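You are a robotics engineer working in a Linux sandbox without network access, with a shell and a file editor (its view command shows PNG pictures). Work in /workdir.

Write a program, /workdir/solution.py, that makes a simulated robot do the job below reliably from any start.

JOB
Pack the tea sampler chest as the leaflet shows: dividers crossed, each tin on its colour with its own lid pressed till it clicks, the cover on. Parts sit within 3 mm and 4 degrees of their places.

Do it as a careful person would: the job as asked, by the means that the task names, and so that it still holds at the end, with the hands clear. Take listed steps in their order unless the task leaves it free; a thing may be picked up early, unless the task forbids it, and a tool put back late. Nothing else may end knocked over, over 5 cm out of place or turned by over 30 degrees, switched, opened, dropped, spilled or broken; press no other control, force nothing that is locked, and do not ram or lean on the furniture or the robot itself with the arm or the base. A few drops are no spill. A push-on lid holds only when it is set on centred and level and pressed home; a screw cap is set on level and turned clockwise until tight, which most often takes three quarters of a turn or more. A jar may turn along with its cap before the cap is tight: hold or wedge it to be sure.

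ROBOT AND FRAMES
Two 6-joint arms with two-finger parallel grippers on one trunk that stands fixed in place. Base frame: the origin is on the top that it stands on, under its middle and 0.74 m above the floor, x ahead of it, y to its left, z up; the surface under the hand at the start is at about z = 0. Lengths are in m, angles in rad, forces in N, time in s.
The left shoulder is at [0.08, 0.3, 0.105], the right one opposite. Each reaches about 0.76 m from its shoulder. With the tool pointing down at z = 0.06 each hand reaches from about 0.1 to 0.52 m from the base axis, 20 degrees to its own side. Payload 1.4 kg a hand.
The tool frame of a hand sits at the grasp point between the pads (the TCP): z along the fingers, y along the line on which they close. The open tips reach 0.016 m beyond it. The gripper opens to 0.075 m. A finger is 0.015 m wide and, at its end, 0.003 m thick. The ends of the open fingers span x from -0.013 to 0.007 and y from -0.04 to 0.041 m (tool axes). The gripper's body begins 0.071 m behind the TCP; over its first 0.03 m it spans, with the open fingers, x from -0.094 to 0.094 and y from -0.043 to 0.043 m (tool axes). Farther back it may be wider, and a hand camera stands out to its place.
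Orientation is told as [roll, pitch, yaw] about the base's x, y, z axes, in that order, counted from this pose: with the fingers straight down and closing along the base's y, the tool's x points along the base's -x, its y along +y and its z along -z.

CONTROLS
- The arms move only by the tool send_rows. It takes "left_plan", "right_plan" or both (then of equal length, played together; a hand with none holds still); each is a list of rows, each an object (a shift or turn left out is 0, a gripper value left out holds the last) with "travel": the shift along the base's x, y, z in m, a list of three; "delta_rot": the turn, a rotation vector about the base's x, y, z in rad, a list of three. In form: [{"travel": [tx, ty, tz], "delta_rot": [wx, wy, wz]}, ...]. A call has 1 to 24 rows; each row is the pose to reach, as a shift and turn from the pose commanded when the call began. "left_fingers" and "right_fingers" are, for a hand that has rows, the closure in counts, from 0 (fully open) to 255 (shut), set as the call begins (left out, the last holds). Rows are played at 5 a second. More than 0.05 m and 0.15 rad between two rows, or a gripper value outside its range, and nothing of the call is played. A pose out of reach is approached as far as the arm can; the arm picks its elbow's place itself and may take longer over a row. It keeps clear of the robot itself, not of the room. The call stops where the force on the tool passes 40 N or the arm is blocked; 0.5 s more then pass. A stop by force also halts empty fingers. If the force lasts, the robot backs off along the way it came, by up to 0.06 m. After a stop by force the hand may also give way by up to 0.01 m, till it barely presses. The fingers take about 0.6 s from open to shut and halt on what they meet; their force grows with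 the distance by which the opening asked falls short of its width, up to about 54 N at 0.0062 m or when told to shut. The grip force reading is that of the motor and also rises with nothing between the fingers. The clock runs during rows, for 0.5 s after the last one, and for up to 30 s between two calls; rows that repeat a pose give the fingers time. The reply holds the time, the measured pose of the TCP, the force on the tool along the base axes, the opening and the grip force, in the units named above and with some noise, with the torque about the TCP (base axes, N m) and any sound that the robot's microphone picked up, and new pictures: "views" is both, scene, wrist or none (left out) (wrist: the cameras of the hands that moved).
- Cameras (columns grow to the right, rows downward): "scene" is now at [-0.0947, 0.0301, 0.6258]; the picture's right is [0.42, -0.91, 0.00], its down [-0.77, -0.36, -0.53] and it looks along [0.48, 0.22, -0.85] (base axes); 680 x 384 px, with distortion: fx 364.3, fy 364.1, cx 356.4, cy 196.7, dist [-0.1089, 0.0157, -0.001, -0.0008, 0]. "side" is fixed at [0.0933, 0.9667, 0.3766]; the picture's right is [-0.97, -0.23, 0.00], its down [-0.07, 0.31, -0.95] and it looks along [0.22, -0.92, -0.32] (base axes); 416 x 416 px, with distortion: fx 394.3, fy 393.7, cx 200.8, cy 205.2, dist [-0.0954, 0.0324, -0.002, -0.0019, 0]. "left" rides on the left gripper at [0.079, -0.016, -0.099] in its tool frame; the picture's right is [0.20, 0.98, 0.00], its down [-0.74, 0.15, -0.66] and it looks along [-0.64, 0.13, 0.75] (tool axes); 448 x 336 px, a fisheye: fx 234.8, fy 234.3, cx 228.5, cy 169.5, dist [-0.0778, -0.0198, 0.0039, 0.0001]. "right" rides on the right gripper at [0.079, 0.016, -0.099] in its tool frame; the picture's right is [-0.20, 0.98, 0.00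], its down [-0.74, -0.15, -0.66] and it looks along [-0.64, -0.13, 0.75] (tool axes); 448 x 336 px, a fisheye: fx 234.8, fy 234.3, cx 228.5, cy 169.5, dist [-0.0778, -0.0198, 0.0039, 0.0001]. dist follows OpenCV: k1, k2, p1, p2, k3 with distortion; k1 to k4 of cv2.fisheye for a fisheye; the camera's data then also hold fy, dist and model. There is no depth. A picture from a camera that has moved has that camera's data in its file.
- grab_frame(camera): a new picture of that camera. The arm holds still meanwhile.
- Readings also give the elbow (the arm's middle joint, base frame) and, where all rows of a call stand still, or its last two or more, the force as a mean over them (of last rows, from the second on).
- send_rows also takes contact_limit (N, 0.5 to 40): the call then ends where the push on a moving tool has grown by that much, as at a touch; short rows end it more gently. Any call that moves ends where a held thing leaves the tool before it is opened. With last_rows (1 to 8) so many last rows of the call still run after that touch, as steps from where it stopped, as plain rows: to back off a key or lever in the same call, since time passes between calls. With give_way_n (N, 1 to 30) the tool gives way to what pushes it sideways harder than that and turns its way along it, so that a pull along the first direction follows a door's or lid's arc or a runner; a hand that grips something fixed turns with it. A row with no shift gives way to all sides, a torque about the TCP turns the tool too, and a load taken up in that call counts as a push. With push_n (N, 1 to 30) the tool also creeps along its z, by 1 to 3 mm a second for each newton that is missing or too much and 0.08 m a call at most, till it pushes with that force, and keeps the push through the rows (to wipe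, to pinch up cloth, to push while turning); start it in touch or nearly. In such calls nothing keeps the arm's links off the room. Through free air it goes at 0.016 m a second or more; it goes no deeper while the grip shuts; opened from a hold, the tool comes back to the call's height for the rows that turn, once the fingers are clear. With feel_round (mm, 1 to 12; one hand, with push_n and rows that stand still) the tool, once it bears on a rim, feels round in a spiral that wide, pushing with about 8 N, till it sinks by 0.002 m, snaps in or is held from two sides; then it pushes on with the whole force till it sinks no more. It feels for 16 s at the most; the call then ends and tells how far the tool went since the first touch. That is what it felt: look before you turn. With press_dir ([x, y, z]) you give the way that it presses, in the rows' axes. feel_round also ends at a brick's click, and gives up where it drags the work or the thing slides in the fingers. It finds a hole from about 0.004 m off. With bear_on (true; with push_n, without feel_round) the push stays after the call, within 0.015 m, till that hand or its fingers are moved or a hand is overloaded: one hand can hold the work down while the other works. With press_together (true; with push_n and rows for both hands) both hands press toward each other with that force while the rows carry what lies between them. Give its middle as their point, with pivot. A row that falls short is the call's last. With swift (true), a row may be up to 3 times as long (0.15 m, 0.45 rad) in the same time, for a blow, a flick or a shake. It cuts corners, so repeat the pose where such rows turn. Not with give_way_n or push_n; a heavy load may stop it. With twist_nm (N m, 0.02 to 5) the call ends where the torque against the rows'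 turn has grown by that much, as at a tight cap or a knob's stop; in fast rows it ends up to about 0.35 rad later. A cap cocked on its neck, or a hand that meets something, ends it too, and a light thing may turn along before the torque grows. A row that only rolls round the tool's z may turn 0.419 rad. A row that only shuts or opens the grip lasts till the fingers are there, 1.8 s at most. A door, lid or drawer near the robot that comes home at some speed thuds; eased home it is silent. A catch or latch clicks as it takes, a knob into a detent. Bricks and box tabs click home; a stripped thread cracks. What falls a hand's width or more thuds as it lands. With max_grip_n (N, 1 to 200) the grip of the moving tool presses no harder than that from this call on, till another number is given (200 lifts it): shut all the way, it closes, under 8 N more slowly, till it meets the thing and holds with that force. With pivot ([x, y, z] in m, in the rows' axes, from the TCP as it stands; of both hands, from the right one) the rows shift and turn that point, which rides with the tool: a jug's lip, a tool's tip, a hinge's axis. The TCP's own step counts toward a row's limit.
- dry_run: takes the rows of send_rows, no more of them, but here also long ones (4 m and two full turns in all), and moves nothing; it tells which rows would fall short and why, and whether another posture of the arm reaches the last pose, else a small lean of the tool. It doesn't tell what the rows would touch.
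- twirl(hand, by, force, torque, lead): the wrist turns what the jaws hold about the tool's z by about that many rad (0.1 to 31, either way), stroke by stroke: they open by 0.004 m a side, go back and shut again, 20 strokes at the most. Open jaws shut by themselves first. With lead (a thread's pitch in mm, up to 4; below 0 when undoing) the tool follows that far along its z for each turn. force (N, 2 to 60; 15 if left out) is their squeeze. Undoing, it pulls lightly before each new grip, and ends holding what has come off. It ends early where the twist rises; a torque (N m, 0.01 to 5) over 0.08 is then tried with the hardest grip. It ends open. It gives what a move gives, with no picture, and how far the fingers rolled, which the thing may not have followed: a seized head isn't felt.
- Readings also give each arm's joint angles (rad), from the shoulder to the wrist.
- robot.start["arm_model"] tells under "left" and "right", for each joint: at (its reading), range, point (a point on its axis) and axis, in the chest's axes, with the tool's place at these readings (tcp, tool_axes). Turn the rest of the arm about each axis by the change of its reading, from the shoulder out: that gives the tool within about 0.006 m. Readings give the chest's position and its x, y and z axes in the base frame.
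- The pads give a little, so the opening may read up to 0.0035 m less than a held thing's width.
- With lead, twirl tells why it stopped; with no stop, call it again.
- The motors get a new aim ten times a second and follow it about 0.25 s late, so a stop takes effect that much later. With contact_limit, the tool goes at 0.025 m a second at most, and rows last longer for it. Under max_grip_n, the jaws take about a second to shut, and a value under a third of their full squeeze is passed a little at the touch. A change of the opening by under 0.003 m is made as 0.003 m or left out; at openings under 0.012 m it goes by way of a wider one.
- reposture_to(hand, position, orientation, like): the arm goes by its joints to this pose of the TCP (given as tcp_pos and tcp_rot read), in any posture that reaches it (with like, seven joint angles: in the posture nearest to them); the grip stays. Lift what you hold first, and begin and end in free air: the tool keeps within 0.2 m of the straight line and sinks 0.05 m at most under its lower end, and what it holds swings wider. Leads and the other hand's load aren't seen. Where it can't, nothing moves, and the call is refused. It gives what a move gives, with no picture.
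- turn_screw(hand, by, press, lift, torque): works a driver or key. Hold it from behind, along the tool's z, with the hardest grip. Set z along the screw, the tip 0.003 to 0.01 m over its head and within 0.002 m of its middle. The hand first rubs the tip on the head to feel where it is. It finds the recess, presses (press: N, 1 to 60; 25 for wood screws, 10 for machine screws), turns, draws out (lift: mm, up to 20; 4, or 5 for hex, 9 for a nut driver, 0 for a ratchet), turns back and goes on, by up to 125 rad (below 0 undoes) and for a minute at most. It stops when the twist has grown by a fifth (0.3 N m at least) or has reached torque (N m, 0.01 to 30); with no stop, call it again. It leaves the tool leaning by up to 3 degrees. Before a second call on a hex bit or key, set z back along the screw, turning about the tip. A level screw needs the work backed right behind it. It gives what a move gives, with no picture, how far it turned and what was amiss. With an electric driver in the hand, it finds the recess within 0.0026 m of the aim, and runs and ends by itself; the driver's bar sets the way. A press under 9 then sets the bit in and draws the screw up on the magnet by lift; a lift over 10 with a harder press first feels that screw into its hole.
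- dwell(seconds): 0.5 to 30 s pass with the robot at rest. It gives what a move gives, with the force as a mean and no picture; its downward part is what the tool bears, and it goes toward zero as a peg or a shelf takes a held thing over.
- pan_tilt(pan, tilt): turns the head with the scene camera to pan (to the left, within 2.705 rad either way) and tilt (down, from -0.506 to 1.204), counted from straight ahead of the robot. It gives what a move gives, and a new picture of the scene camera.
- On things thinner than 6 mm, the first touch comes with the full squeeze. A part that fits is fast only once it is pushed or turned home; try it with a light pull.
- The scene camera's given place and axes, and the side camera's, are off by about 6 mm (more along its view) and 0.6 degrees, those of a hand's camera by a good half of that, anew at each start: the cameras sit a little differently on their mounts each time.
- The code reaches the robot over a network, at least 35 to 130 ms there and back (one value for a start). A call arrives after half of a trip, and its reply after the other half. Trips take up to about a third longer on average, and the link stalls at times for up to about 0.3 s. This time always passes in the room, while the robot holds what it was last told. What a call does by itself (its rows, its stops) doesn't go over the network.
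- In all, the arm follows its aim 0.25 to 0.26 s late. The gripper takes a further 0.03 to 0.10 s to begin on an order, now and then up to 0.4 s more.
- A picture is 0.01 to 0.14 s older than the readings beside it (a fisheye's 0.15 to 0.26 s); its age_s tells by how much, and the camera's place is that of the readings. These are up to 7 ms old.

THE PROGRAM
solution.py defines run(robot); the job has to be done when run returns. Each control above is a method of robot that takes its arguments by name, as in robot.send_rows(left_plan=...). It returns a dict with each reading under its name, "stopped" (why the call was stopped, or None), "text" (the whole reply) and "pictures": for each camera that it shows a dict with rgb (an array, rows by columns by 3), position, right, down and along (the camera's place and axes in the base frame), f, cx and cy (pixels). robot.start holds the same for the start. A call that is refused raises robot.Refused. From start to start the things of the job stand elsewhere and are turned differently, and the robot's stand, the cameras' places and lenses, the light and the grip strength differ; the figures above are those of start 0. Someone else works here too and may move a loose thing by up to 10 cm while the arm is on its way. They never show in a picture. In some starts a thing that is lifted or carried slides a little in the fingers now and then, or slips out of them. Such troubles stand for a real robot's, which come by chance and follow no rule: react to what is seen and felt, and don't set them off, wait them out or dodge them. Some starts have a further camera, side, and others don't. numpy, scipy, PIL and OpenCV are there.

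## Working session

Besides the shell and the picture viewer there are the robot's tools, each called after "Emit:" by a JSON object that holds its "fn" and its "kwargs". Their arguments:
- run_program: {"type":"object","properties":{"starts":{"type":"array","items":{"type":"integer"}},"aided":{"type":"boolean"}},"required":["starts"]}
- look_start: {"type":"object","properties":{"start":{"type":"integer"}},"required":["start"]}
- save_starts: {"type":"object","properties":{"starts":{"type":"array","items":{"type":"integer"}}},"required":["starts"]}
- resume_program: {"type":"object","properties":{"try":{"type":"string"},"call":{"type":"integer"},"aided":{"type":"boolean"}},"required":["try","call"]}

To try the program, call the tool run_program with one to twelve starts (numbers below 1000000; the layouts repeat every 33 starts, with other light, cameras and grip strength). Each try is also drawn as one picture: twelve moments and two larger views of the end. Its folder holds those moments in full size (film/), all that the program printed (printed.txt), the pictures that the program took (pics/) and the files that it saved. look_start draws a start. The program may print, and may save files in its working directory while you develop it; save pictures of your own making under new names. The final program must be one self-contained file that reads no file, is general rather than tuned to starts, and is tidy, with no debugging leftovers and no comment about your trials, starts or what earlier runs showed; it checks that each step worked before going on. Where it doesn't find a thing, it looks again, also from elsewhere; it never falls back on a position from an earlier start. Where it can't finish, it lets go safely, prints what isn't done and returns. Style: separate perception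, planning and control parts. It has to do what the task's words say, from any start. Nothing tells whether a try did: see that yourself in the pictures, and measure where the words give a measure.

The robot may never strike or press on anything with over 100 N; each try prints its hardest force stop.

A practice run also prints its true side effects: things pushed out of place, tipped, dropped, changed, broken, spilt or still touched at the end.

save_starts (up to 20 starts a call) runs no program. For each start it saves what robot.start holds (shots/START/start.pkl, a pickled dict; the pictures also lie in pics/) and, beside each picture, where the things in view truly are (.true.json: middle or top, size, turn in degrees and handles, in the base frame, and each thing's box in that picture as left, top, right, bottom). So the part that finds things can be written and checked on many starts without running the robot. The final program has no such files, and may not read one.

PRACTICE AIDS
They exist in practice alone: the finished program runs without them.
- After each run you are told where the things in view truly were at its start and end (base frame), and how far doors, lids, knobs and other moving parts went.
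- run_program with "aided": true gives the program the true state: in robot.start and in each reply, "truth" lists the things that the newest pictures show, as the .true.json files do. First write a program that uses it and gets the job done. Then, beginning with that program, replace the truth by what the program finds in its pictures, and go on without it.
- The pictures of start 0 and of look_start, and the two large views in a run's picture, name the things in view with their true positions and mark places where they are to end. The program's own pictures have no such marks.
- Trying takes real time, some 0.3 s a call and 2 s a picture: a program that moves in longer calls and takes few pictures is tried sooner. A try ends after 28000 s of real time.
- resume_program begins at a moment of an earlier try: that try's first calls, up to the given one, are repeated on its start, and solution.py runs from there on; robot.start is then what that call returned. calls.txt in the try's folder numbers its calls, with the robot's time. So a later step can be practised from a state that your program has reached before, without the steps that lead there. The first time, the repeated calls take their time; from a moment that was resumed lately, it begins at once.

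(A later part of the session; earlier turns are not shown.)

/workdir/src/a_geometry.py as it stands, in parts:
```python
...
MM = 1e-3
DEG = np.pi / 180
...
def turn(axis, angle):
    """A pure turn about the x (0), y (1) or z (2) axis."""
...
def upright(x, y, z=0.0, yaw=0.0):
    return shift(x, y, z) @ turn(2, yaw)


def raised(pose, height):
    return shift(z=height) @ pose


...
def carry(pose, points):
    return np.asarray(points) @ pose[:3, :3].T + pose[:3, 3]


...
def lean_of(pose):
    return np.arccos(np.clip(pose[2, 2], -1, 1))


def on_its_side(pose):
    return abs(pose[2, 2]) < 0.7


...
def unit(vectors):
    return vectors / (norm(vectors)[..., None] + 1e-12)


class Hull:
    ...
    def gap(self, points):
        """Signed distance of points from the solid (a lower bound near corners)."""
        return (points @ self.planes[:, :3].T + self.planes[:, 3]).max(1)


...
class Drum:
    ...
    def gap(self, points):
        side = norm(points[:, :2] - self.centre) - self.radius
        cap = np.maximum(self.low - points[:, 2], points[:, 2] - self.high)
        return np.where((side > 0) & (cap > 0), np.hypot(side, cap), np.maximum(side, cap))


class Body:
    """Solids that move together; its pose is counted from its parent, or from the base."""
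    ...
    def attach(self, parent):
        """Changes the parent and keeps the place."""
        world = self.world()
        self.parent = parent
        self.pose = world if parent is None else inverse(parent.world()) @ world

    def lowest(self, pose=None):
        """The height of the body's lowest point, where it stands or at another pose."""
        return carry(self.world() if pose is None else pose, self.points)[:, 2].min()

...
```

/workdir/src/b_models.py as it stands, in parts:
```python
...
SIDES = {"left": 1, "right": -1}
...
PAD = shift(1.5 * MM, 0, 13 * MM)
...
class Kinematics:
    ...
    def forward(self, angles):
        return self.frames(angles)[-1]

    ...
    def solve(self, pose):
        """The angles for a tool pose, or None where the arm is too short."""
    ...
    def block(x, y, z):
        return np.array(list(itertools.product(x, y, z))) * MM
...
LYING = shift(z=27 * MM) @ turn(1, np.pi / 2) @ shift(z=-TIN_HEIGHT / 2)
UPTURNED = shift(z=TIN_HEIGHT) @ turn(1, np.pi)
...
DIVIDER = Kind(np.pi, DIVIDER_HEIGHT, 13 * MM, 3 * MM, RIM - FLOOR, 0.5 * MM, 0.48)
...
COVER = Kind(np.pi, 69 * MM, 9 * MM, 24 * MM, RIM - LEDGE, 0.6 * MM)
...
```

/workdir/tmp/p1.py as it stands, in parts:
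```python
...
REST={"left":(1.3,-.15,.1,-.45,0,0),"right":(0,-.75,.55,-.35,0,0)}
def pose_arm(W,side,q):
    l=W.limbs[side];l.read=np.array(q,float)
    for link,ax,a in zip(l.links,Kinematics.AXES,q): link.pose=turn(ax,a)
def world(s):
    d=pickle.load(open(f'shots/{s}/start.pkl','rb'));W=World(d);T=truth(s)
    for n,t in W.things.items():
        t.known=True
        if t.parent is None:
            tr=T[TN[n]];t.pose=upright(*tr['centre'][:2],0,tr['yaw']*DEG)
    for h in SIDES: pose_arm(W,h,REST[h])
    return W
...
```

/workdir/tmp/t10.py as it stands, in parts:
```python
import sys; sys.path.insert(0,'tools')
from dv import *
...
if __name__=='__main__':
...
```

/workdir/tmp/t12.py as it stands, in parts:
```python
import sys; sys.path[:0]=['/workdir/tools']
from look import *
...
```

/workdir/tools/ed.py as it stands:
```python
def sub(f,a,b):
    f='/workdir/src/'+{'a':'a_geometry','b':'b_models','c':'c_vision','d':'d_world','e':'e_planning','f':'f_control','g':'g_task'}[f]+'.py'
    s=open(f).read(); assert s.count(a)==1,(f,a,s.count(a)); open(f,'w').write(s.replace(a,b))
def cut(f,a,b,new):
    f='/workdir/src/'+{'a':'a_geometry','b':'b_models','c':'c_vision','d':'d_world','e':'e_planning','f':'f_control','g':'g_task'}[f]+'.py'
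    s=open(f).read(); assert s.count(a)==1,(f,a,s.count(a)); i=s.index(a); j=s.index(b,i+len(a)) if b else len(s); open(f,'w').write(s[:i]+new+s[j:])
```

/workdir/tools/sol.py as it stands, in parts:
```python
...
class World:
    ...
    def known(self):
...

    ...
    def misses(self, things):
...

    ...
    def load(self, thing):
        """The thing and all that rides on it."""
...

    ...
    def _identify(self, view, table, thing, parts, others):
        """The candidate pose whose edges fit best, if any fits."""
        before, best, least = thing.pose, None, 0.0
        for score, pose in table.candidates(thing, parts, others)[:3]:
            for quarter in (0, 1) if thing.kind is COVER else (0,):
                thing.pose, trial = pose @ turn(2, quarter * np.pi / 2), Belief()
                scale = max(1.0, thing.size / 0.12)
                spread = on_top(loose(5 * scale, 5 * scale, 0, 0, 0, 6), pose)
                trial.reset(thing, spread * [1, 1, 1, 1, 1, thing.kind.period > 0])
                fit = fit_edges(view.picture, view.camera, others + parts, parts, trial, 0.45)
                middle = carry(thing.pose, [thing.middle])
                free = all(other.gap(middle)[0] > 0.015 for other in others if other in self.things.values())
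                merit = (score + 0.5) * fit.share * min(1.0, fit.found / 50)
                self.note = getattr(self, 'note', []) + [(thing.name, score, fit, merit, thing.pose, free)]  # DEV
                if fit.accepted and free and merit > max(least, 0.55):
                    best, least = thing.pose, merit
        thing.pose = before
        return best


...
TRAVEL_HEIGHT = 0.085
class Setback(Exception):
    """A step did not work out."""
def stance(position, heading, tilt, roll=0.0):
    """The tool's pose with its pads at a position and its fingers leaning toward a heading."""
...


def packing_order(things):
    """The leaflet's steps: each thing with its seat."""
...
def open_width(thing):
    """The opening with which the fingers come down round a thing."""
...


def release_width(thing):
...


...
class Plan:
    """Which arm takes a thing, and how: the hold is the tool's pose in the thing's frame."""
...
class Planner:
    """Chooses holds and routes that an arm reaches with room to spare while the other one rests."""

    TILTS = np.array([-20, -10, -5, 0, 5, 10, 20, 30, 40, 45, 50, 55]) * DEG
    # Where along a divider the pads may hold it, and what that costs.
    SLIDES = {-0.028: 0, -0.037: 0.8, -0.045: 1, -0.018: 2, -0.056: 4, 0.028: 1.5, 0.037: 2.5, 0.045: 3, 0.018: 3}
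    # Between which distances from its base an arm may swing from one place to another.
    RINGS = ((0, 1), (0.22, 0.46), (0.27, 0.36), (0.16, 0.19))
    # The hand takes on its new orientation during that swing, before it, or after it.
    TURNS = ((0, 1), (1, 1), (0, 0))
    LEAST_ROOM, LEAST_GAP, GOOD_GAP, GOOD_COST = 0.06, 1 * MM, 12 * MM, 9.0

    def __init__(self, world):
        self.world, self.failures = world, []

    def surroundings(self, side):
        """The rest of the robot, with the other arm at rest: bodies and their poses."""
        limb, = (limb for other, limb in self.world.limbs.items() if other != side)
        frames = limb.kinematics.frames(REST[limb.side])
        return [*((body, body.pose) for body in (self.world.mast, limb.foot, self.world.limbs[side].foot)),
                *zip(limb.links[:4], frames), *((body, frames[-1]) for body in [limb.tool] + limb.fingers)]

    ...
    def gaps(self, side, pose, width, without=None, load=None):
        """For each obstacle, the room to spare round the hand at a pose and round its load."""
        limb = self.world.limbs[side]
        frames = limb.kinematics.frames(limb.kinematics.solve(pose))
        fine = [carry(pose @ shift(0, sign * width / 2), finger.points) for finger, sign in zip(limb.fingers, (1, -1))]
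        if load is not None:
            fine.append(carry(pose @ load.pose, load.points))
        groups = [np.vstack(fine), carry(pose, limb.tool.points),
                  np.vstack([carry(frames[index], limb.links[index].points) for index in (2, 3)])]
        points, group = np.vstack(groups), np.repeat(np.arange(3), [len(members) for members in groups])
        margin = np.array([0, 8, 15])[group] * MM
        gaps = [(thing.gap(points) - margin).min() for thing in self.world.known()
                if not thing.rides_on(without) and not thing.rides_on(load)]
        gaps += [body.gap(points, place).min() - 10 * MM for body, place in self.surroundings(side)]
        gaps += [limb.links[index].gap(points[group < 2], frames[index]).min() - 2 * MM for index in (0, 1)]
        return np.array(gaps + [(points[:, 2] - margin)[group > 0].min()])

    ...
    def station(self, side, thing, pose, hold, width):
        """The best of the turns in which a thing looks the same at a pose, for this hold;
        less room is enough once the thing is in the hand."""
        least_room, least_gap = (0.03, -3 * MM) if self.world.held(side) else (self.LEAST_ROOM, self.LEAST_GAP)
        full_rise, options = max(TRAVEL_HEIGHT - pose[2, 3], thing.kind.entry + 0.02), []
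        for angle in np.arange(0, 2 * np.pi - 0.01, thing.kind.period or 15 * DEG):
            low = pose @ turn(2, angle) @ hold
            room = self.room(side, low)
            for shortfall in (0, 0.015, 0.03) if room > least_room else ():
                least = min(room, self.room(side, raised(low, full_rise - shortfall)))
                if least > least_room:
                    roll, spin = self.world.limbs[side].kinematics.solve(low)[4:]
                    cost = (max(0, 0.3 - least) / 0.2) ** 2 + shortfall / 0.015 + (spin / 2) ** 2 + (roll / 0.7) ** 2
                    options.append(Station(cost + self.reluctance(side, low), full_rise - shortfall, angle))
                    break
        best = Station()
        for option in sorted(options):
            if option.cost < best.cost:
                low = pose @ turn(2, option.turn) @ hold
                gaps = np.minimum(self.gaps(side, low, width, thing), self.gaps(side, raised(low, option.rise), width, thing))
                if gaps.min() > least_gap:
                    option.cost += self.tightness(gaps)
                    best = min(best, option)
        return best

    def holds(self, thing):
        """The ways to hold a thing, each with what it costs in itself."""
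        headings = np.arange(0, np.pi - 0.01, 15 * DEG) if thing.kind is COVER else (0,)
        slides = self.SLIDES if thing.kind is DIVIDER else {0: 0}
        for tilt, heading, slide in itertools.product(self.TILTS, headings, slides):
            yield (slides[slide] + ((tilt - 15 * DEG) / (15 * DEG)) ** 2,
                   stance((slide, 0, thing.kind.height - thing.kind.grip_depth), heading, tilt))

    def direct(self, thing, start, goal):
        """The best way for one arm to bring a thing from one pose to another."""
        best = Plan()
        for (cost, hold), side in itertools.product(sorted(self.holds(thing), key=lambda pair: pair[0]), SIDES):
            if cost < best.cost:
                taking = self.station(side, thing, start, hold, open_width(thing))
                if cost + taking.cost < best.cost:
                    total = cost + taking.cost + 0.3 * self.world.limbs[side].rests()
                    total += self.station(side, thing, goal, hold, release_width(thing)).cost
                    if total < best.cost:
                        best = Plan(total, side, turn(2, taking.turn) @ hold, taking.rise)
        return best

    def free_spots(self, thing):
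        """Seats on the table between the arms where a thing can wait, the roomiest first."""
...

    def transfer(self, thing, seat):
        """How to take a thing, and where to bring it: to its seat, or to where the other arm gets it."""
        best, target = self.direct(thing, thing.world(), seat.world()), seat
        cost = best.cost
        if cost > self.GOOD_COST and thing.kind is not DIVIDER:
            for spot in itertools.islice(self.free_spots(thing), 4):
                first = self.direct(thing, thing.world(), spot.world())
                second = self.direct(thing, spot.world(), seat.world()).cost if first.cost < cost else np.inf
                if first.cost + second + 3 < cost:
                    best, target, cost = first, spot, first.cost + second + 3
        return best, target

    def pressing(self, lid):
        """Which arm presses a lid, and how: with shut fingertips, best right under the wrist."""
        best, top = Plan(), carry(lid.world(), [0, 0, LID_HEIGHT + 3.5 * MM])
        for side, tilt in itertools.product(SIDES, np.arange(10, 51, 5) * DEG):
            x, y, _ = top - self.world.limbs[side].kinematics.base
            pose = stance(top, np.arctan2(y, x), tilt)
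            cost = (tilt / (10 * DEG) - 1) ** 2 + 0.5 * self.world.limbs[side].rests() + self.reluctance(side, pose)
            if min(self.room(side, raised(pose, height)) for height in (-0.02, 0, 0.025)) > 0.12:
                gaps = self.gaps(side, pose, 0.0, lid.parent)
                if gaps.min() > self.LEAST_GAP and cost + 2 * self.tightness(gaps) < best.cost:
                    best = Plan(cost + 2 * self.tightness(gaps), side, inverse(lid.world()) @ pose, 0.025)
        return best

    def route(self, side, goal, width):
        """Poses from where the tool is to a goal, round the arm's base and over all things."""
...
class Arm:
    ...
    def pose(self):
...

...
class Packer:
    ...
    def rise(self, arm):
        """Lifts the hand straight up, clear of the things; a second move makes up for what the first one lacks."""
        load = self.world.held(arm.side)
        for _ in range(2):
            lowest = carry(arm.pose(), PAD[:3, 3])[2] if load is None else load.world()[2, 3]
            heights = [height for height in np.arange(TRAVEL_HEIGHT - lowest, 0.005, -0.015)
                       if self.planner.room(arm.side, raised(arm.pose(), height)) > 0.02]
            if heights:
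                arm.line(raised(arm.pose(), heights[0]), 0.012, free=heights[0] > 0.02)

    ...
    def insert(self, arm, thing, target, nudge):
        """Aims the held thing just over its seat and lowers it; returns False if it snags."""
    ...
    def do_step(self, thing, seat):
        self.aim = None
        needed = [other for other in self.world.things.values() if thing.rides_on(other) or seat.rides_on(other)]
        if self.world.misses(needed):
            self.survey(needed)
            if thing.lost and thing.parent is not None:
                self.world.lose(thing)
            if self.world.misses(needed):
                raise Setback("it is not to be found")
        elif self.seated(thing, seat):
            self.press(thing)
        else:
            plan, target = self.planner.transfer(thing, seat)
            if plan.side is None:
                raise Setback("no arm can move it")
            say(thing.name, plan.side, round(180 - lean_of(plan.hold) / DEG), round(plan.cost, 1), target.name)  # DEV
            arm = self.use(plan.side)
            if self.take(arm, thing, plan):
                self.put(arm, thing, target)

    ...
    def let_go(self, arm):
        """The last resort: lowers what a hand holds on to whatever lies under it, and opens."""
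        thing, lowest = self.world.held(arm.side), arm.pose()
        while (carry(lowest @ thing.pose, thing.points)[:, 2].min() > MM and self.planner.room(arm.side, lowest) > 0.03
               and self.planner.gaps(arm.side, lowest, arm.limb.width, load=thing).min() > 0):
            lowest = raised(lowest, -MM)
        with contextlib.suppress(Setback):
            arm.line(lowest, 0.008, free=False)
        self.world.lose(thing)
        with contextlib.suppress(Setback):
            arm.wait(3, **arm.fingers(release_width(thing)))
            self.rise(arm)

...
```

```bash
cd /workdir/tools && cat > ../tmp/x3.py <<'E'
import sys; sys.path.insert(0,'/workdir/tools')
from ed import *
sub('a','''def on_its_side(pose):''','''def stands(pose):
    return pose[2, 2] > 0.7


def on_its_side(pose):''')
sub('d','''                merit = (score + 0.5) * fit.share * min(1.0, fit.found / 50)
''','''                merit = (score + 0.5) * fit.share * min(1.0, fit.found / 50)
                # Only a look at one of its ends tells which way a tin lies.
                if on_its_side(pose) and abs(unit(middle[0] - table.camera[:3, 3]) @ pose[:3, 2]) < 0.15:
                    merit = 0.0
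''')
sub('e','''    LEAST_ROOM, LEAST_GAP, GOOD_GAP, GOOD_COST = 0.06, 1 * MM, 12 * MM, 9.0
''','''    LEAST_ROOM, LEAST_GAP, GOOD_GAP, GOOD_COST = 0.06, 1 * MM, 12 * MM, 9.0
    # How far the hand keeps from the robot's own body as a rule, and where there is no other way.
    MARGINS = (10 * MM, 2 * MM)
''')
sub('e','self.world, self.failures = world, []','self.world, self.failures, self.margin = world, [], self.MARGINS[0]')
sub('e','body.gap(points, place).min() - 10 * MM for','body.gap(points, place).min() - self.margin for')
sub('e','''        full_rise, options = max(TRAVEL_HEIGHT - pose[2, 3], thing.kind.entry + 0.02), []
        for angle in np.arange(0, 2 * np.pi - 0.01, thing.kind.period or 15 * DEG):
            low = pose @ turn(2, angle) @ hold
            room = self.room(side, low)
''','''        full_rise, options = max(TRAVEL_HEIGHT - thing.lowest(pose), thing.kind.entry + 0.02), []
        for angle in np.arange(0, 2 * np.pi - 0.01, np.pi if on_its_side(pose) else thing.kind.period or 15 * DEG):
            low = pose @ turn(2, angle) @ hold
            room = self.room(side, low) if lean_of(low) > 120 * DEG else -1
''')
cut('e','''    def holds(self, thing):''','''            if cost < best.cost:
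                taking''','''    def holds(self, thing, pose):
        """The ways to hold a thing that rests in a pose, each with what it costs in itself, the cheapest first."""
        if not stands(pose):
            return [(0.0, stance((0, 0, 27 * MM), 0, tilt * DEG)) for tilt in range(-145, 146, 10)]
        headings = np.arange(0, np.pi - 0.01, 15 * DEG) if thing.kind is COVER else (0,)
        slides, holds = self.SLIDES if thing.kind is DIVIDER else {0: 0}, []
        for tilt, heading, slide in itertools.product(self.TILTS, headings, slides):
            # A leaning fingertip's corner must stay over the lugs of the block.
            height = thing.kind.height - thing.kind.grip_depth + (thing.kind is DIVIDER) * 6 * MM * abs(np.sin(tilt))
            holds.append((slides[slide] + (tilt / (15 * DEG) - 1) ** 2, stance((slide, 0, height), heading, tilt)))
        return sorted(holds, key=lambda pair: pair[0])

    def direct(self, thing, start, goal):
        """The best way for one arm to bring a thing from one pose to another."""
        best = Plan()
        for (cost, hold), side in itertools.product(self.holds(thing, start), SIDES):
''')
cut('e','''    def transfer(self, thing, seat):''','''    def pressing(''','''    def legs(self, thing, seat):
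        """The ways on for a thing, each as the seat of the next leg and that of the one after it.
        A thing may wait for the other arm on the table; a fallen tin is first stood up there,
        and before that laid down another way if need be."""
        spots = [] if thing.kind is DIVIDER else list(itertools.islice(self.free_spots(thing), 4))
        if stands(thing.world()):
            return [(seat, None)] + [(spot, seat) for spot in spots]
        return [(spot, None) for spot in spots] + [(Body("spot", (), spot.pose @ turn(2, yaw) @ LYING), spot)
                                                   for spot in spots for yaw in np.arange(4) * np.pi / 2]

    def transfer(self, thing, seat):
        """How to take a thing that is bound for a seat, and where to bring it first."""
        best, target, cost = Plan(), None, np.inf
        for margin in self.MARGINS:
            self.margin = margin
            for first, second in self.legs(thing, seat):
                if second is None or cost > self.GOOD_COST:
                    plan = self.direct(thing, thing.world(), first.world())
                    total = plan.cost
                    if second is not None and total < cost:
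                        total += 3 + self.direct(thing, first.world(), second.world()).cost
                    if total < cost:
                        best, target, cost = plan, first, total
            if target is not None:
                break
        return best, target

''')
sub('g','if load is None else load.world()[2, 3]','if load is None else load.lowest()')
sub('g','while (carry(lowest @ thing.pose, thing.points)[:, 2].min() > MM and','while (thing.lowest(lowest @ thing.pose) > MM and')
sub('g','''            if self.world.misses(needed):
                raise Setback("it is not to be found")''','''            if self.world.misses(needed):
                thing.fallen = True
                raise Setback("it is not to be found")''')
sub('g','''round(180 - lean_of(plan.hold) / DEG), round(plan.cost, 1), target.name)''','''round(180 - lean_of(plan.hold) / DEG), round(plan.cost, 1), target.name, carry(plan.hold, PAD[:3, 3]) / MM, round(lean_of(thing.world()) / DEG), round(lean_of(target.world()) / DEG))''')
E
python3 ../tmp/x3.py; cd ..; cat > tmp/p6.py <<'E'
from p1 import *
rng=np.random.default_rng(int(sys.argv[1]))
for s in map(int,sys.argv[2:]):
  for rep in range(3):
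    W=world(s);P=Planner(W);out=[];t0=time.time(); steps=packing_order(W.things); k=rng.integers(2,6)
    for o,seat in steps[:k]: o.parent,o.pose=seat.parent,seat.pose
    thing,seat=steps[k]; p0=thing.pose[:2,3].copy()
    while 1:
        xy=p0+rng.normal(size=2)*.04
        if min(o.gap(np.array([[*xy,.02]]))[0] for o in W.known()+[W.mast]+[l.foot for l in W.limbs.values()] if o is not thing)>.036: break
    az=rng.uniform(-np.pi,np.pi); up=rng.random()<.15; thing.pose=upright(*xy,0,az)@(UPTURNED if up else LYING)
    for leg in range(5):
            if stands(thing.world()): break
            plan,target=P.transfer(thing,seat)
            if plan.side is None: out.append('NONE');break
            h=plan.side;l=W.limbs[h];K=l.kinematics;low=thing.world()@plan.hold;flag=''
            r=P.route(h,raised(low,plan.rise),open_width(thing));flag+='' if r else '!a'
            pose_arm(W,h,K.solve(low));thing.attach(l.tool);pose_arm(W,h,K.solve(raised(low,plan.rise)))
            st=P.station(h,thing,target.world(),plan.hold,release_width(thing));low2=target.world()@turn(2,st.turn)@plan.hold
            r=P.route(h,raised(low2,st.rise),thing.kind.grip_width);flag+='' if r else '!b'
            thing.parent,thing.pose=target.parent,target.pose;pose_arm(W,h,K.solve(raised(low2,st.rise)))
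            r=P.route(h,K.forward(REST[h]),.075);flag+='' if r else '!c';pose_arm(W,h,REST[h])
            out.append('%s %d>%d/%.0f%s'%(h[0].upper(),round(180-lean_of(low)/DEG),round(180-lean_of(low2)/DEG),plan.cost,flag))
    print(s,'%.0fs'%(time.time()-t0),xy.round(2),'UP' if up else round(az/DEG),' | '.join(out),flush=True)
E
(python3 tmp/p6.py 1 0 1 2 3 4 5 > tmp/o1 &  python3 tmp/p6.py 2 6 7 9 10 11 13 > tmp/o2; wait); cat tmp/o1 tmp/o2
```

```text
0 2s [0.15 0.14] 162 L 45>45/4
0 4s [ 0.52 -0.1 ] -33 R 35>35/1 | L 45>45/3!a
0 1s [0.31 0.04] -61 R 45>45/2
1 3s [0.2  0.19] -132 R 45>45/3!b
1 5s [ 0.09 -0.12] 173 R 5>5/2 | L 45>45/3!b
1 3s [0.15 0.16] -80 R 25>25/1 | R 45>45/4!c
2 4s [ 0.21 -0.14] 41 R 5>5/2 | R 45>45/2
2 15s [ 0.47 -0.01] UP NONE
2 1s [ 0.2  -0.16] -86 R 45>45/2
3 6s [ 0.26 -0.35] UP R 45>60/2 | L 45>45/3
3 1s [ 0.3  -0.34] -111 R 45>45/4
3 2s [ 0.37 -0.4 ] 128 R 45>45/4!c
4 4s [-0.04 -0.14] -177 R 5>5/3 | L 45>45/3
4 5s [-0.03 -0.18] -79 R 5>5/1 | R 45>45/3
4 4s [0.16 0.01] 142 L 45>45/3!b
5 2s [ 0.36 -0.21] 118 R 45>45/2
5 4s [ 0.33 -0.07] -104 R 15>15/1 | L 45>45/4!b
5 1s [ 0.3 -0.2] -66 R 45>45/3
6 3s [ 0.16 -0.18] -147 R 5>5/3 | R 45>45/2
6 1s [ 0.34 -0.2 ] -160 R 45>45/2
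6 7s [ 0.26 -0.04] -28 R 5>5/2 | R 45>45/2
7 4s [ 0.41 -0.19] -39 L 45>45/1 | R 35>55/5
7 3s [0.14 0.23] 99 NONE
7 14s [0.17 0.3 ] UP NONE
9 5s [ 0.47 -0.1 ] 65 R 15>15/3 | L 45>45/4!b
9 8s [ 0.21 -0.12] 6 L 25>25/3 | R 45>45/3
9 4s [ 0.42 -0.1 ] 41 R 15>15/2 | R 35>55/4
10 1s [ 0.16 -0.11] -58 R 45>45/4
10 3s [ 0.36 -0.05] 143 L 45>45/3!c
10 5s [0.33 0.05] 33 NONE
11 3s [0.13 0.02] -115 R 15>15/0 | R 45>45/2
11 2s [0.17 0.15] -18 L 15>15/1 | R 45>45/2
11 7s [ 0.19 -0.2 ] 90 R 5>5/1 | L 45>45/3
13 1s [0.21 0.17] 167 L 45>45/3
13 3s [ 0.08 -0.09] -73 R 15>15/1 | R 45>45/4
13 7s [0.22 0.17] UP R 55>66/3!b!c | L 45>45/2
```

```bash
cd /workdir && wc -l src/*.py && cat src/a_geometry.py src/b_models.py
```

```text
  251 src/a_geometry.py
  236 src/b_models.py
  387 src/c_vision.py
  242 src/d_world.py
  274 src/e_planning.py
  134 src/f_control.py
  335 src/g_task.py
 1859 total
"""Packs the tea sampler chest: dividers, tins, lids and cover, in the leaflet's order.

The file has five parts: geometry, the models of the robot and the things, perception,
planning and control.  Lengths are in metres, angles in radians, poses are 4 x 4 matrices.
"""
import contextlib
import itertools
from dataclasses import dataclass, field

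import cv2
import numpy as np
from scipy.linalg import block_diag
from scipy.ndimage import gaussian_filter1d, maximum_filter1d, uniform_filter1d
from scipy.spatial import ConvexHull
from scipy.spatial.transform import Rotation

# ======================================================================================
# Geometry
# ======================================================================================

MM = 1e-3
DEG = np.pi / 180


def rigid(rotation=None, position=(0, 0, 0)):
    pose = np.eye(4)
    if rotation is not None:
        pose[:3, :3] = rotation
    pose[:3, 3] = position
    return pose


def shift(x=0.0, y=0.0, z=0.0):
    return rigid(None, (x, y, z))


def turn(axis, angle):
    """A pure turn about the x (0), y (1) or z (2) axis."""
    pose = np.eye(4)
    i, j = (axis + 1) % 3, (axis + 2) % 3
    pose[i, i] = pose[j, j] = np.cos(angle)
    pose[j, i] = np.sin(angle)
    pose[i, j] = -pose[j, i]
    return pose


def upright(x, y, z=0.0, yaw=0.0):
    return shift(x, y, z) @ turn(2, yaw)


def raised(pose, height):
    return shift(z=height) @ pose


def inverse(pose):
    return rigid(pose[:3, :3].T, -pose[:3, :3].T @ pose[:3, 3])


def carry(pose, points):
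    return np.asarray(points) @ pose[:3, :3].T + pose[:3, 3]


def rotvec(rotation):
    return Rotation.from_matrix(rotation[:3, :3]).as_rotvec()


def from_twist(twist):
    return rigid(Rotation.from_rotvec(twist[3:]).as_matrix(), twist[:3])


def to_twist(pose):
    return np.r_[pose[:3, 3], rotvec(pose)]


def difference(goal, pose):
    """Shift and turn, along the parent's axes, that bring pose to goal."""
    return np.r_[goal[:3, 3] - pose[:3, 3], rotvec(goal[:3, :3] @ pose[:3, :3].T)]


def displaced(pose, step):
    """The pose after a shift and a turn along the parent's axes."""
    return rigid(Rotation.from_rotvec(step[3:]).as_matrix() @ pose[:3, :3], pose[:3, 3] + step[:3])


def yaw_of(pose):
    return np.arctan2(pose[1, 0], pose[0, 0])


def lean_of(pose):
    return np.arccos(np.clip(pose[2, 2], -1, 1))


def stands(pose):
    return pose[2, 2] > 0.7


def on_its_side(pose):
    return abs(pose[2, 2]) < 0.7


def wrap(angle, period=2 * np.pi):
    return (angle + period / 2) % period - period / 2


def norm(vectors):
    return np.linalg.norm(vectors, axis=-1)


def unit(vectors):
    return vectors / (norm(vectors)[..., None] + 1e-12)


class Hull:
    """A convex solid, given by its corners."""

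    def __init__(self, corners, material, edged=True):
        self.corners = np.array(corners, float)
        self.material, self.ends, self.edged = material, material, edged
        self.planes = np.unique(ConvexHull(self.corners).equations.round(7), axis=0)
        self.samples = self._edge_samples()
        self.wire = self.samples[:, :3]

    def _edge_samples(self):
        on_face = np.abs(self.corners @ self.planes[:, :3].T + self.planes[:, 3]) < 1e-6
        rows = []
        for i, j in itertools.combinations(range(len(self.corners)), 2):
            faces = np.flatnonzero(on_face[i] & on_face[j])
            if len(faces) >= 2:
                a, b = self.corners[i], self.corners[j]
                count = max(2, int(norm(b - a) / (2.5 * MM)))
                rows += [np.r_[a + (b - a) * (k + 0.5) / count, unit(b - a), faces[:2]]
                         for k in range(count)]
        return np.array(rows)

    def edges(self, eye):
        """Points and tangents on the edges that face the eye."""
        if not self.edged:
            return np.zeros((0, 3)), np.zeros((0, 3))
        facing = self.planes[:, :3] @ eye + self.planes[:, 3] > 0
        front = facing[self.samples[:, 6:].astype(int)].any(1)
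        return self.samples[front, :3], self.samples[front, 3:6]

    def hit(self, eye, rays):
        """Distance along each ray (inf for a miss) and the surface normal there."""
        rate = rays @ self.planes[:, :3].T
        rate[np.abs(rate) < 1e-9] = 1e-9
        reach = -(self.planes[:, :3] @ eye + self.planes[:, 3]) / rate
        entering = np.where(rate < 0, reach, -np.inf)
        face = entering.argmax(1)
        near = entering[np.arange(len(rays)), face]
        far = np.where(rate > 0, reach, np.inf).min(1)
        return np.where((near < far) & (near > 0), near, np.inf), self.planes[face, :3]

    def gap(self, points):
        """Signed distance of points from the solid (a lower bound near corners)."""
        return (points @ self.planes[:, :3].T + self.planes[:, 3]).max(1)


def box(x, y, z, material, edged=True):
    """A box from three (low, high) spans in millimetres."""
    return Hull(np.array(list(itertools.product(x, y, z))) * MM, material, edged)


class Drum:
    """An upright cylinder; the sizes are given in millimetres."""

    def __init__(self, radius, z, material, ends=None, at=(0, 0), edged=True):
        self.radius, self.low, self.high = radius * MM, z[0] * MM, z[1] * MM
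        self.centre = np.array(at) * MM
        self.material, self.ends, self.edged = material, ends or material, edged
        angles = np.linspace(0, 2 * np.pi, max(24, int(self.radius * 2800)), endpoint=False)
        self.radial = np.c_[np.cos(angles), np.sin(angles), 0 * angles]
        self.wire = np.vstack([self.radial * self.radius + [*self.centre, height] for height in (self.low, self.high)])

    def edges(self, eye):
        if not self.edged:
            return np.zeros((0, 3)), np.zeros((0, 3))
        ring = self.radial * self.radius + [*self.centre, 0]
        tangents = np.cross([0, 0, 1], self.radial)
        near, far = (self.high, self.low) if eye[2] > self.low else (self.low, self.high)
        points, directions = [ring + [0, 0, near]], [tangents]
        towards = eye[:2] - self.centre
        if self.high - self.low > MM and norm(towards) > self.radius:
            front = self.radial[:, :2] @ towards > self.radius
            points.append(ring[front] + [0, 0, far])
            directions.append(tangents[front])
            heights = np.arange(self.low + 1.5 * MM, self.high - MM, 2.5 * MM)
            for side in (-1, 1):
                angle = np.arctan2(towards[1], towards[0]) + side * np.arccos(self.radius / norm(towards))
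                foot = self.centre + self.radius * np.array([np.cos(angle), np.sin(angle)])
                points.append(np.c_[np.tile(foot, (len(heights), 1)), heights])
                directions.append(np.tile([0.0, 0.0, 1.0], (len(heights), 1)))
        return np.vstack(points), np.vstack(directions)

    def hit(self, eye, rays):
        offset = eye[:2] - self.centre
        a = (rays[:, :2] ** 2).sum(1) + 1e-12
        b = rays[:, :2] @ offset
        disc = b * b - a * (offset @ offset - self.radius ** 2)
        root = np.sqrt(np.maximum(disc, 0))
        rise = np.where(np.abs(rays[:, 2]) < 1e-9, 1e-9, rays[:, 2])
        caps = np.sort(np.c_[(self.low - eye[2]) / rise, (self.high - eye[2]) / rise], 1)
        wall = (-b - root) / a
        near, far = np.maximum(wall, caps[:, 0]), np.minimum((-b + root) / a, caps[:, 1])
        radial = np.c_[(offset + rays[:, :2] * wall[:, None]) / self.radius, 0 * a]
        normals = np.where((wall > caps[:, 0])[:, None], radial, np.c_[0 * a, 0 * a, -np.sign(rise)])
        return np.where((disc > 0) & (near < far) & (near > 0), near, np.inf), normals

    def gap(self, points):
        side = norm(points[:, :2] - self.centre) - self.radius
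        cap = np.maximum(self.low - points[:, 2], points[:, 2] - self.high)
        return np.where((side > 0) & (cap > 0), np.hypot(side, cap), np.maximum(side, cap))


class Body:
    """Solids that move together; its pose is counted from its parent, or from the base."""

    def __init__(self, name, solids=(), pose=None, parent=None):
        self.name, self.solids, self.parent = name, list(solids), parent
        self.pose = np.eye(4) if pose is None else pose
        wire = np.vstack([solid.wire for solid in solids]) if solids else np.zeros((1, 3))
        self.middle = (wire.min(0) + wire.max(0)) / 2
        self.size = norm(wire - self.middle).max() + MM
        self.points = wire[::1 + int(self.size / 0.04)]

    def world(self):
        return self.pose if self.parent is None else self.parent.world() @ self.pose

    def rides_on(self, other):
        return self is other or (self.parent is not None and self.parent.rides_on(other))

    def attach(self, parent):
        """Changes the parent and keeps the place."""
        world = self.world()
        self.parent = parent
        self.pose = world if parent is None else inverse(parent.world()) @ world

    def lowest(self, pose=None):
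        """The height of the body's lowest point, where it stands or at another pose."""
        return carry(self.world() if pose is None else pose, self.points)[:, 2].min()

    def gap(self, points, pose=None):
        """Signed distance of points from the body, where it stands or at another pose."""
        local = carry(inverse(self.world() if pose is None else pose), points)
        gaps = norm(local - self.middle) - self.size
        near = gaps < 0.04
        if near.any():
            gaps[near] = np.min([solid.gap(local[near]) for solid in self.solids], axis=0)
        return gaps


# ======================================================================================
# Models: the arms, the hands and the things
# ======================================================================================

SIDES = {"left": 1, "right": -1}
TOOL_DOWN = rigid(np.diag([-1.0, 1.0, -1.0]))
OPEN_WIDTH = 0.075
PAD = shift(1.5 * MM, 0, 13 * MM)
REST = {"left": (1.3, -0.15, 0.1, -0.45, 0, 0), "right": (0, -0.75, 0.55, -0.35, 0, 0)}


class Kinematics:
    """One arm. Its angles are: swing, shoulder, elbow, wrist pitch, wrist roll, tool turn;
    all are zero with the upper arm upright, the forearm ahead and the tool down."""

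    UPPER, FORE, DROP = 0.264, np.array([0.245, 0.0, 0.06]), 0.074
    SHOULDER, TOOL = np.array([0.02, 0.0, 0.105]), np.array([0.044, 0.0, 0.1663])
    AXES = (2, 1, 1, 1, 0, 2)
    LOW = np.array([-2.5, -1.536, -1.1, -3.107, -1.536, -2.059])
    HIGH = np.array([2.5, 2.059, 1.483, -0.035, 1.536, 2.059])
    FLANGE = TOOL_DOWN @ shift(*TOOL)
    LINKS = [shift(*step) for step in ((0, 0, 0), SHOULDER, (0, 0, UPPER), FORE, (0, 0, -DROP), (0, 0, 0))]

    def __init__(self, side):
        self.root = Body("foot", foot_solids(), shift(0.06, 0.3 * SIDES[side]))

    @property
    def base(self):
        return self.root.pose[:3, 3]

    def frames(self, angles):
        """The frames after each joint, then the tool's."""
        frames, pose = [], self.root.pose
        for link, axis, angle in zip(self.LINKS, self.AXES, angles):
            pose = pose @ link @ turn(axis, angle)
            frames.append(pose)
        return frames + [pose @ self.FLANGE]

    def forward(self, angles):
        return self.frames(angles)[-1]

    def jacobian(self, angles):
        """Shift and turn of the tool, along the base's axes, for each joint."""
        frames = self.frames(angles)
        axes = np.array([frame[:3, axis] for frame, axis in zip(frames, self.AXES)])
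        levers = frames[-1][:3, 3] - np.array([frame[:3, 3] for frame in frames[:-1]])
        return np.c_[np.cross(axes, levers), axes].T

    def solve(self, pose):
        """The angles for a tool pose, or None where the arm is too short."""
        wrist = pose[:3, 3] - pose[:3, :3] @ self.TOOL - self.base
        swing = np.arctan2(wrist[1], wrist[0])
        back = turn(2, -swing)[:3, :3]
        hand = back @ pose[:3, :3] @ TOOL_DOWN[:3, :3]
        pitch = np.arctan2(hand[0, 2], hand[2, 2])
        roll = -np.arcsin(np.clip(hand[1, 2], -1, 1))
        spin = np.arctan2(hand[1, 0], hand[1, 1])
        x, _, z = back @ wrist + self.DROP * np.array([np.sin(pitch), 0, np.cos(pitch)]) - self.SHOULDER
        span, fore = np.hypot(x, z), norm(self.FORE)
        if not 0.05 < span < self.UPPER + fore - 0.002:
            return None
        shoulder = np.arctan2(x, z) - np.arccos((span ** 2 + self.UPPER ** 2 - fore ** 2) / (2 * span * self.UPPER))
        forearm = np.arctan2(self.FORE[2], self.FORE[0]) - np.arctan2(
            z - self.UPPER * np.cos(shoulder), x - self.UPPER * np.sin(shoulder))
        return np.array([swing, shoulder, forearm - shoulder, pitch - forearm, roll, spin])

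    def room(self, angles):
        """How far the tightest joint is from its end."""
        if angles is None:
            return -1.0
        return min((angles - self.LOW).min(), (self.HIGH - angles).min())


# A finger in the tool's frame, in millimetres: z, back x, front x, inner y, outer y.
FINGER = np.array([[15.5, -4.0, 7.0, 0.07, 3.5],
                   [-0.4, -18.0, 5.4, 0.13, 5.2],
                   [-48.6, -64.0, 6.9, 3.7, 23.1],
                   [-71.0, -70.0, 6.9, 3.7, 23.2]])


def finger_solids(sign):
    def corners(row):
        z, back, front, inner, outer = row
        return [(x, sign * y, z) for x in (back, front) for y in (inner, outer)]
    return [Hull(np.array(corners(a) + corners(b)) * MM, "finger") for a, b in zip(FINGER, FINGER[1:])]


def palm_solids(mount):
    """The gripper's rail, its motor, and the camera on its stalk."""
    def block(x, y, z):
        return np.array(list(itertools.product(x, y, z))) * MM
    camera = carry(mount, block((-14, 14), (-14, 14), (-28, -1)))
    stalk = np.vstack([block((-10,), (-10, 10), (-135, -112)), carry(mount, block((-9, 9), (-9, 9), (-22, -6)))])
    return [box((-80, 12), (-62, 62), (-105, -66), "hidden", edged=False),
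            box((-80, -5), (-35, 35), (-185, -105), "hidden", edged=False),
            Hull(camera, "hidden", edged=False), Hull(stalk, "hidden", edged=False)]


def link_solids():
    """Rough boxes round the links that follow each joint."""
    spans = [[((-38, 52), (-40, 40), (0, 135))],
             [((-30, 30), (-34, 34), (-20, 220)), ((-36, 36), (-44, 44), (220, 300))],
             [((-30, 70), (-42, 42), (-5, 90)), ((70, 275), (-32, 32), (30, 90))],
             [((-35, 75), (-35, 35), (-105, 30))], [], []]
    return [[box(*span, "hidden", edged=False) for span in link] for link in spans]


def camera_mount(side):
    right, along = np.array([0.2035 * SIDES[side], 0.9791, 0]), np.array([-0.643, 0.1336 * SIDES[side], 0.7541])
    axes = Rotation.from_matrix(np.array([right, np.cross(along, right), along]).T).as_matrix()
    return rigid(axes, (0.0793, -0.016 * SIDES[side], -0.0993))


def mast_solids():
    """The foot of the head's pole, and the pole, which leans back."""
    pole = [(x + back, y, z) for x in (-22, 22) for y in (-22, 22) for back, z in ((0, 150), (-50, 420))]
    return [Drum(46, (0, 65), "hidden", edged=False), Drum(32, (65, 150), "hidden", edged=False),
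            Hull(np.array(pole) * MM, "hidden", edged=False)]


def foot_solids():
    """A wedge round an arm's mounting plate and first motor."""
    corners = [(x, sign * y, z) for x in (-40, 40) for sign in (-1, 1) for y, z in ((105, 0), (105, 8), (36, 62))]
    return [Hull(np.array(corners) * MM, "hidden", edged=False)]


COLOURS = ("red", "yellow", "green", "blue")
FLOOR, LEDGE, RIM = 8 * MM, 29.5 * MM, 42 * MM
SPOTS = {"red": (-32.75, 30.75), "yellow": (32.75, 30.75), "green": (-32.75, -30.75), "blue": (32.75, -30.75)}
DIVIDER_LENGTH = {"dark": 134 * MM, "pale": 126 * MM}
DIVIDER_HEIGHT = 33 * MM
TIN_HEIGHT, LID_HEIGHT = 58 * MM, 15 * MM
# A lid's rim over its tin's foot when it is pressed home, and how much higher it lies before.
LID_SEAT, LID_PROUD = 47.6 * MM, 1.1 * MM


def frame_solids(inner, outer, z, material):
    """Four walls round a rectangle, from its inner and outer half sizes."""
    (a, b), (c, d) = inner, outer
    return [box((-c, c), (b, d), z, material), box((-c, c), (-d, -b), z, material),
            box((a, c), (-b, b), z, material), box((-c, -a), (-b, b), z, material)]


def chest_solids():
    return (frame_solids((64.1, 60.1), (72, 68), (8, 41.5), "wood")
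            + frame_solids((72, 68), (78, 74), (0.8, 29), "wood")
            + [box((-72, 72), (-68, 68), (0.8, 8), "floor", edged=False)]
            + [Drum(21, (8, 8.3), colour, at=SPOTS[colour]) for colour in COLOURS])


def cover_solids():
    return (frame_solids((73.2, 69.2), (77.7, 73.7), (0.3, 45.9), "wood")
            + [box((-73.2, 73.2), (-69.2, 69.2), (44, 45.8), "glass", edged=False),
               box((-77, 77), (-9, 9), (45.8, 48.7), "wood"), box((-9, 9), (-73, 73), (45.8, 48.7), "wood"),
               Drum(5, (48.7, 56), "brass", edged=False), Drum(11.8, (56.2, 68.2), "brass")])


def tin_solids(colour):
    return [Drum(27.1, (0.6, 45.8), colour + " label", ends="steel"), Drum(25.5, (45.8, 57.2), "steel", edged=False),
            Drum(23.25, (57.9, 58.0), "tea")]


def lid_solids(colour):
    return [Drum(27.5, (0.0, 12.0), colour), Drum(26.0, (12.0, 15.0), colour)]


def divider_solids(shade):
    half = DIVIDER_LENGTH[shade] / MM / 2 - 0.35
    return [box((-half, half), (-1.55, 1.55), (0.5, 32.6), shade)]


def block_solids():
    lugs = [box((x - 8, x + 8), (y + side * 2, y + side * 7), (8, 20), "block")
            for x in (-42, 42) for y in (-26, 26) for side in (-1, 1)]
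    return [box((-54.4, 54.4), (-35.7, 35.7), (0.2, 8), "block")] + lugs


def leaflet_solids():
    """Eight pictures on a board that leans back on a stand; it faces its own -y."""
    def plate(x, up, thickness, material, edged):
        corners = np.array(list(itertools.product(x, thickness, up))) * MM
        return Hull(carry(shift(0, -0.095) @ turn(0, -28 * DEG), corners), material, edged)
    panels = [plate((x - 36, x + 36), (up - 24, up + 24), (-0.5, 0), "print", False)
              for x in (-155, -52, 52, 155) for up in (60, 182)]
    stand = [(x, y, z) for x in (-195, 195) for y, z in ((-90, 0), (90, 0), (0, 170))]
    return panels + [plate((-210, 210), (0, 300), (0, 2), "paper", True),
                     Hull(np.array(stand) * MM, "hidden", edged=False)]


# How a tin that has fallen may come to rest: on its side, or upside down.
LYING = shift(z=27 * MM) @ turn(1, np.pi / 2) @ shift(z=-TIN_HEIGHT / 2)
UPTURNED = shift(z=TIN_HEIGHT) @ turn(1, np.pi)


@dataclass(frozen=True)
class Kind:
    """What the things of one kind share."""
    period: float               # the turn after which they look the same; 0 if they are round
    height: float
    grip_depth: float = 0.0     # how far below the top the pads hold them
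    grip_width: float = 0.0
    entry: float = 0.0          # how far above its seat a thing begins to need exact aim
    play: float = 0.0           # how exact that aim has to be
    plain: float = 0.58         # the share of its edges that a picture has to show


LEAFLET, CHEST, BLOCK = Kind(2 * np.pi, 0.265), Kind(2 * np.pi, RIM), Kind(2 * np.pi, 0.02)
DIVIDER = Kind(np.pi, DIVIDER_HEIGHT, 13 * MM, 3 * MM, RIM - FLOOR, 0.5 * MM, 0.48)
TIN = Kind(0.0, TIN_HEIGHT, 16 * MM, 54 * MM, RIM - FLOOR, 1.0 * MM)
LID = Kind(0.0, LID_HEIGHT, 8.5 * MM, 55 * MM, TIN_HEIGHT - LID_SEAT, 0.6 * MM)
COVER = Kind(np.pi, 69 * MM, 9 * MM, 24 * MM, RIM - LEDGE, 0.6 * MM)


class Thing(Body):
    def __init__(self, name, kind, solids, pose=None, parent=None):
        super().__init__(name, solids, pose, parent)
        self.kind = kind
        self.known = self.lost = self.fallen = self.clicked = False

    def postures(self):
        """The ways in which it may rest on the table, each with the turn after which it looks the same."""
        tumbles = [(LYING, 2 * np.pi), (UPTURNED, 0.0)] if self.fallen and self.kind is TIN else []
        return [(np.eye(4), self.kind.period)] + tumbles


def make_things():
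    """All things by name, in the order in which they are looked for."""
    things = [Thing("chest", CHEST, chest_solids()), Thing("cover", COVER, cover_solids()),
              Thing("block", BLOCK, block_solids()), Thing("leaflet", LEAFLET, leaflet_solids())]
    things += [Thing(shade + " divider", DIVIDER, divider_solids(shade), shift(0, y, FLOOR), things[2])
               for shade, y in (("dark", -0.026), ("pale", 0.026))]
    things += [Thing(colour + " tin", TIN, tin_solids(colour)) for colour in COLOURS]
    things += [Thing(colour + " lid", LID, lid_solids(colour)) for colour in COLOURS]
    return {thing.name: thing for thing in things}
```

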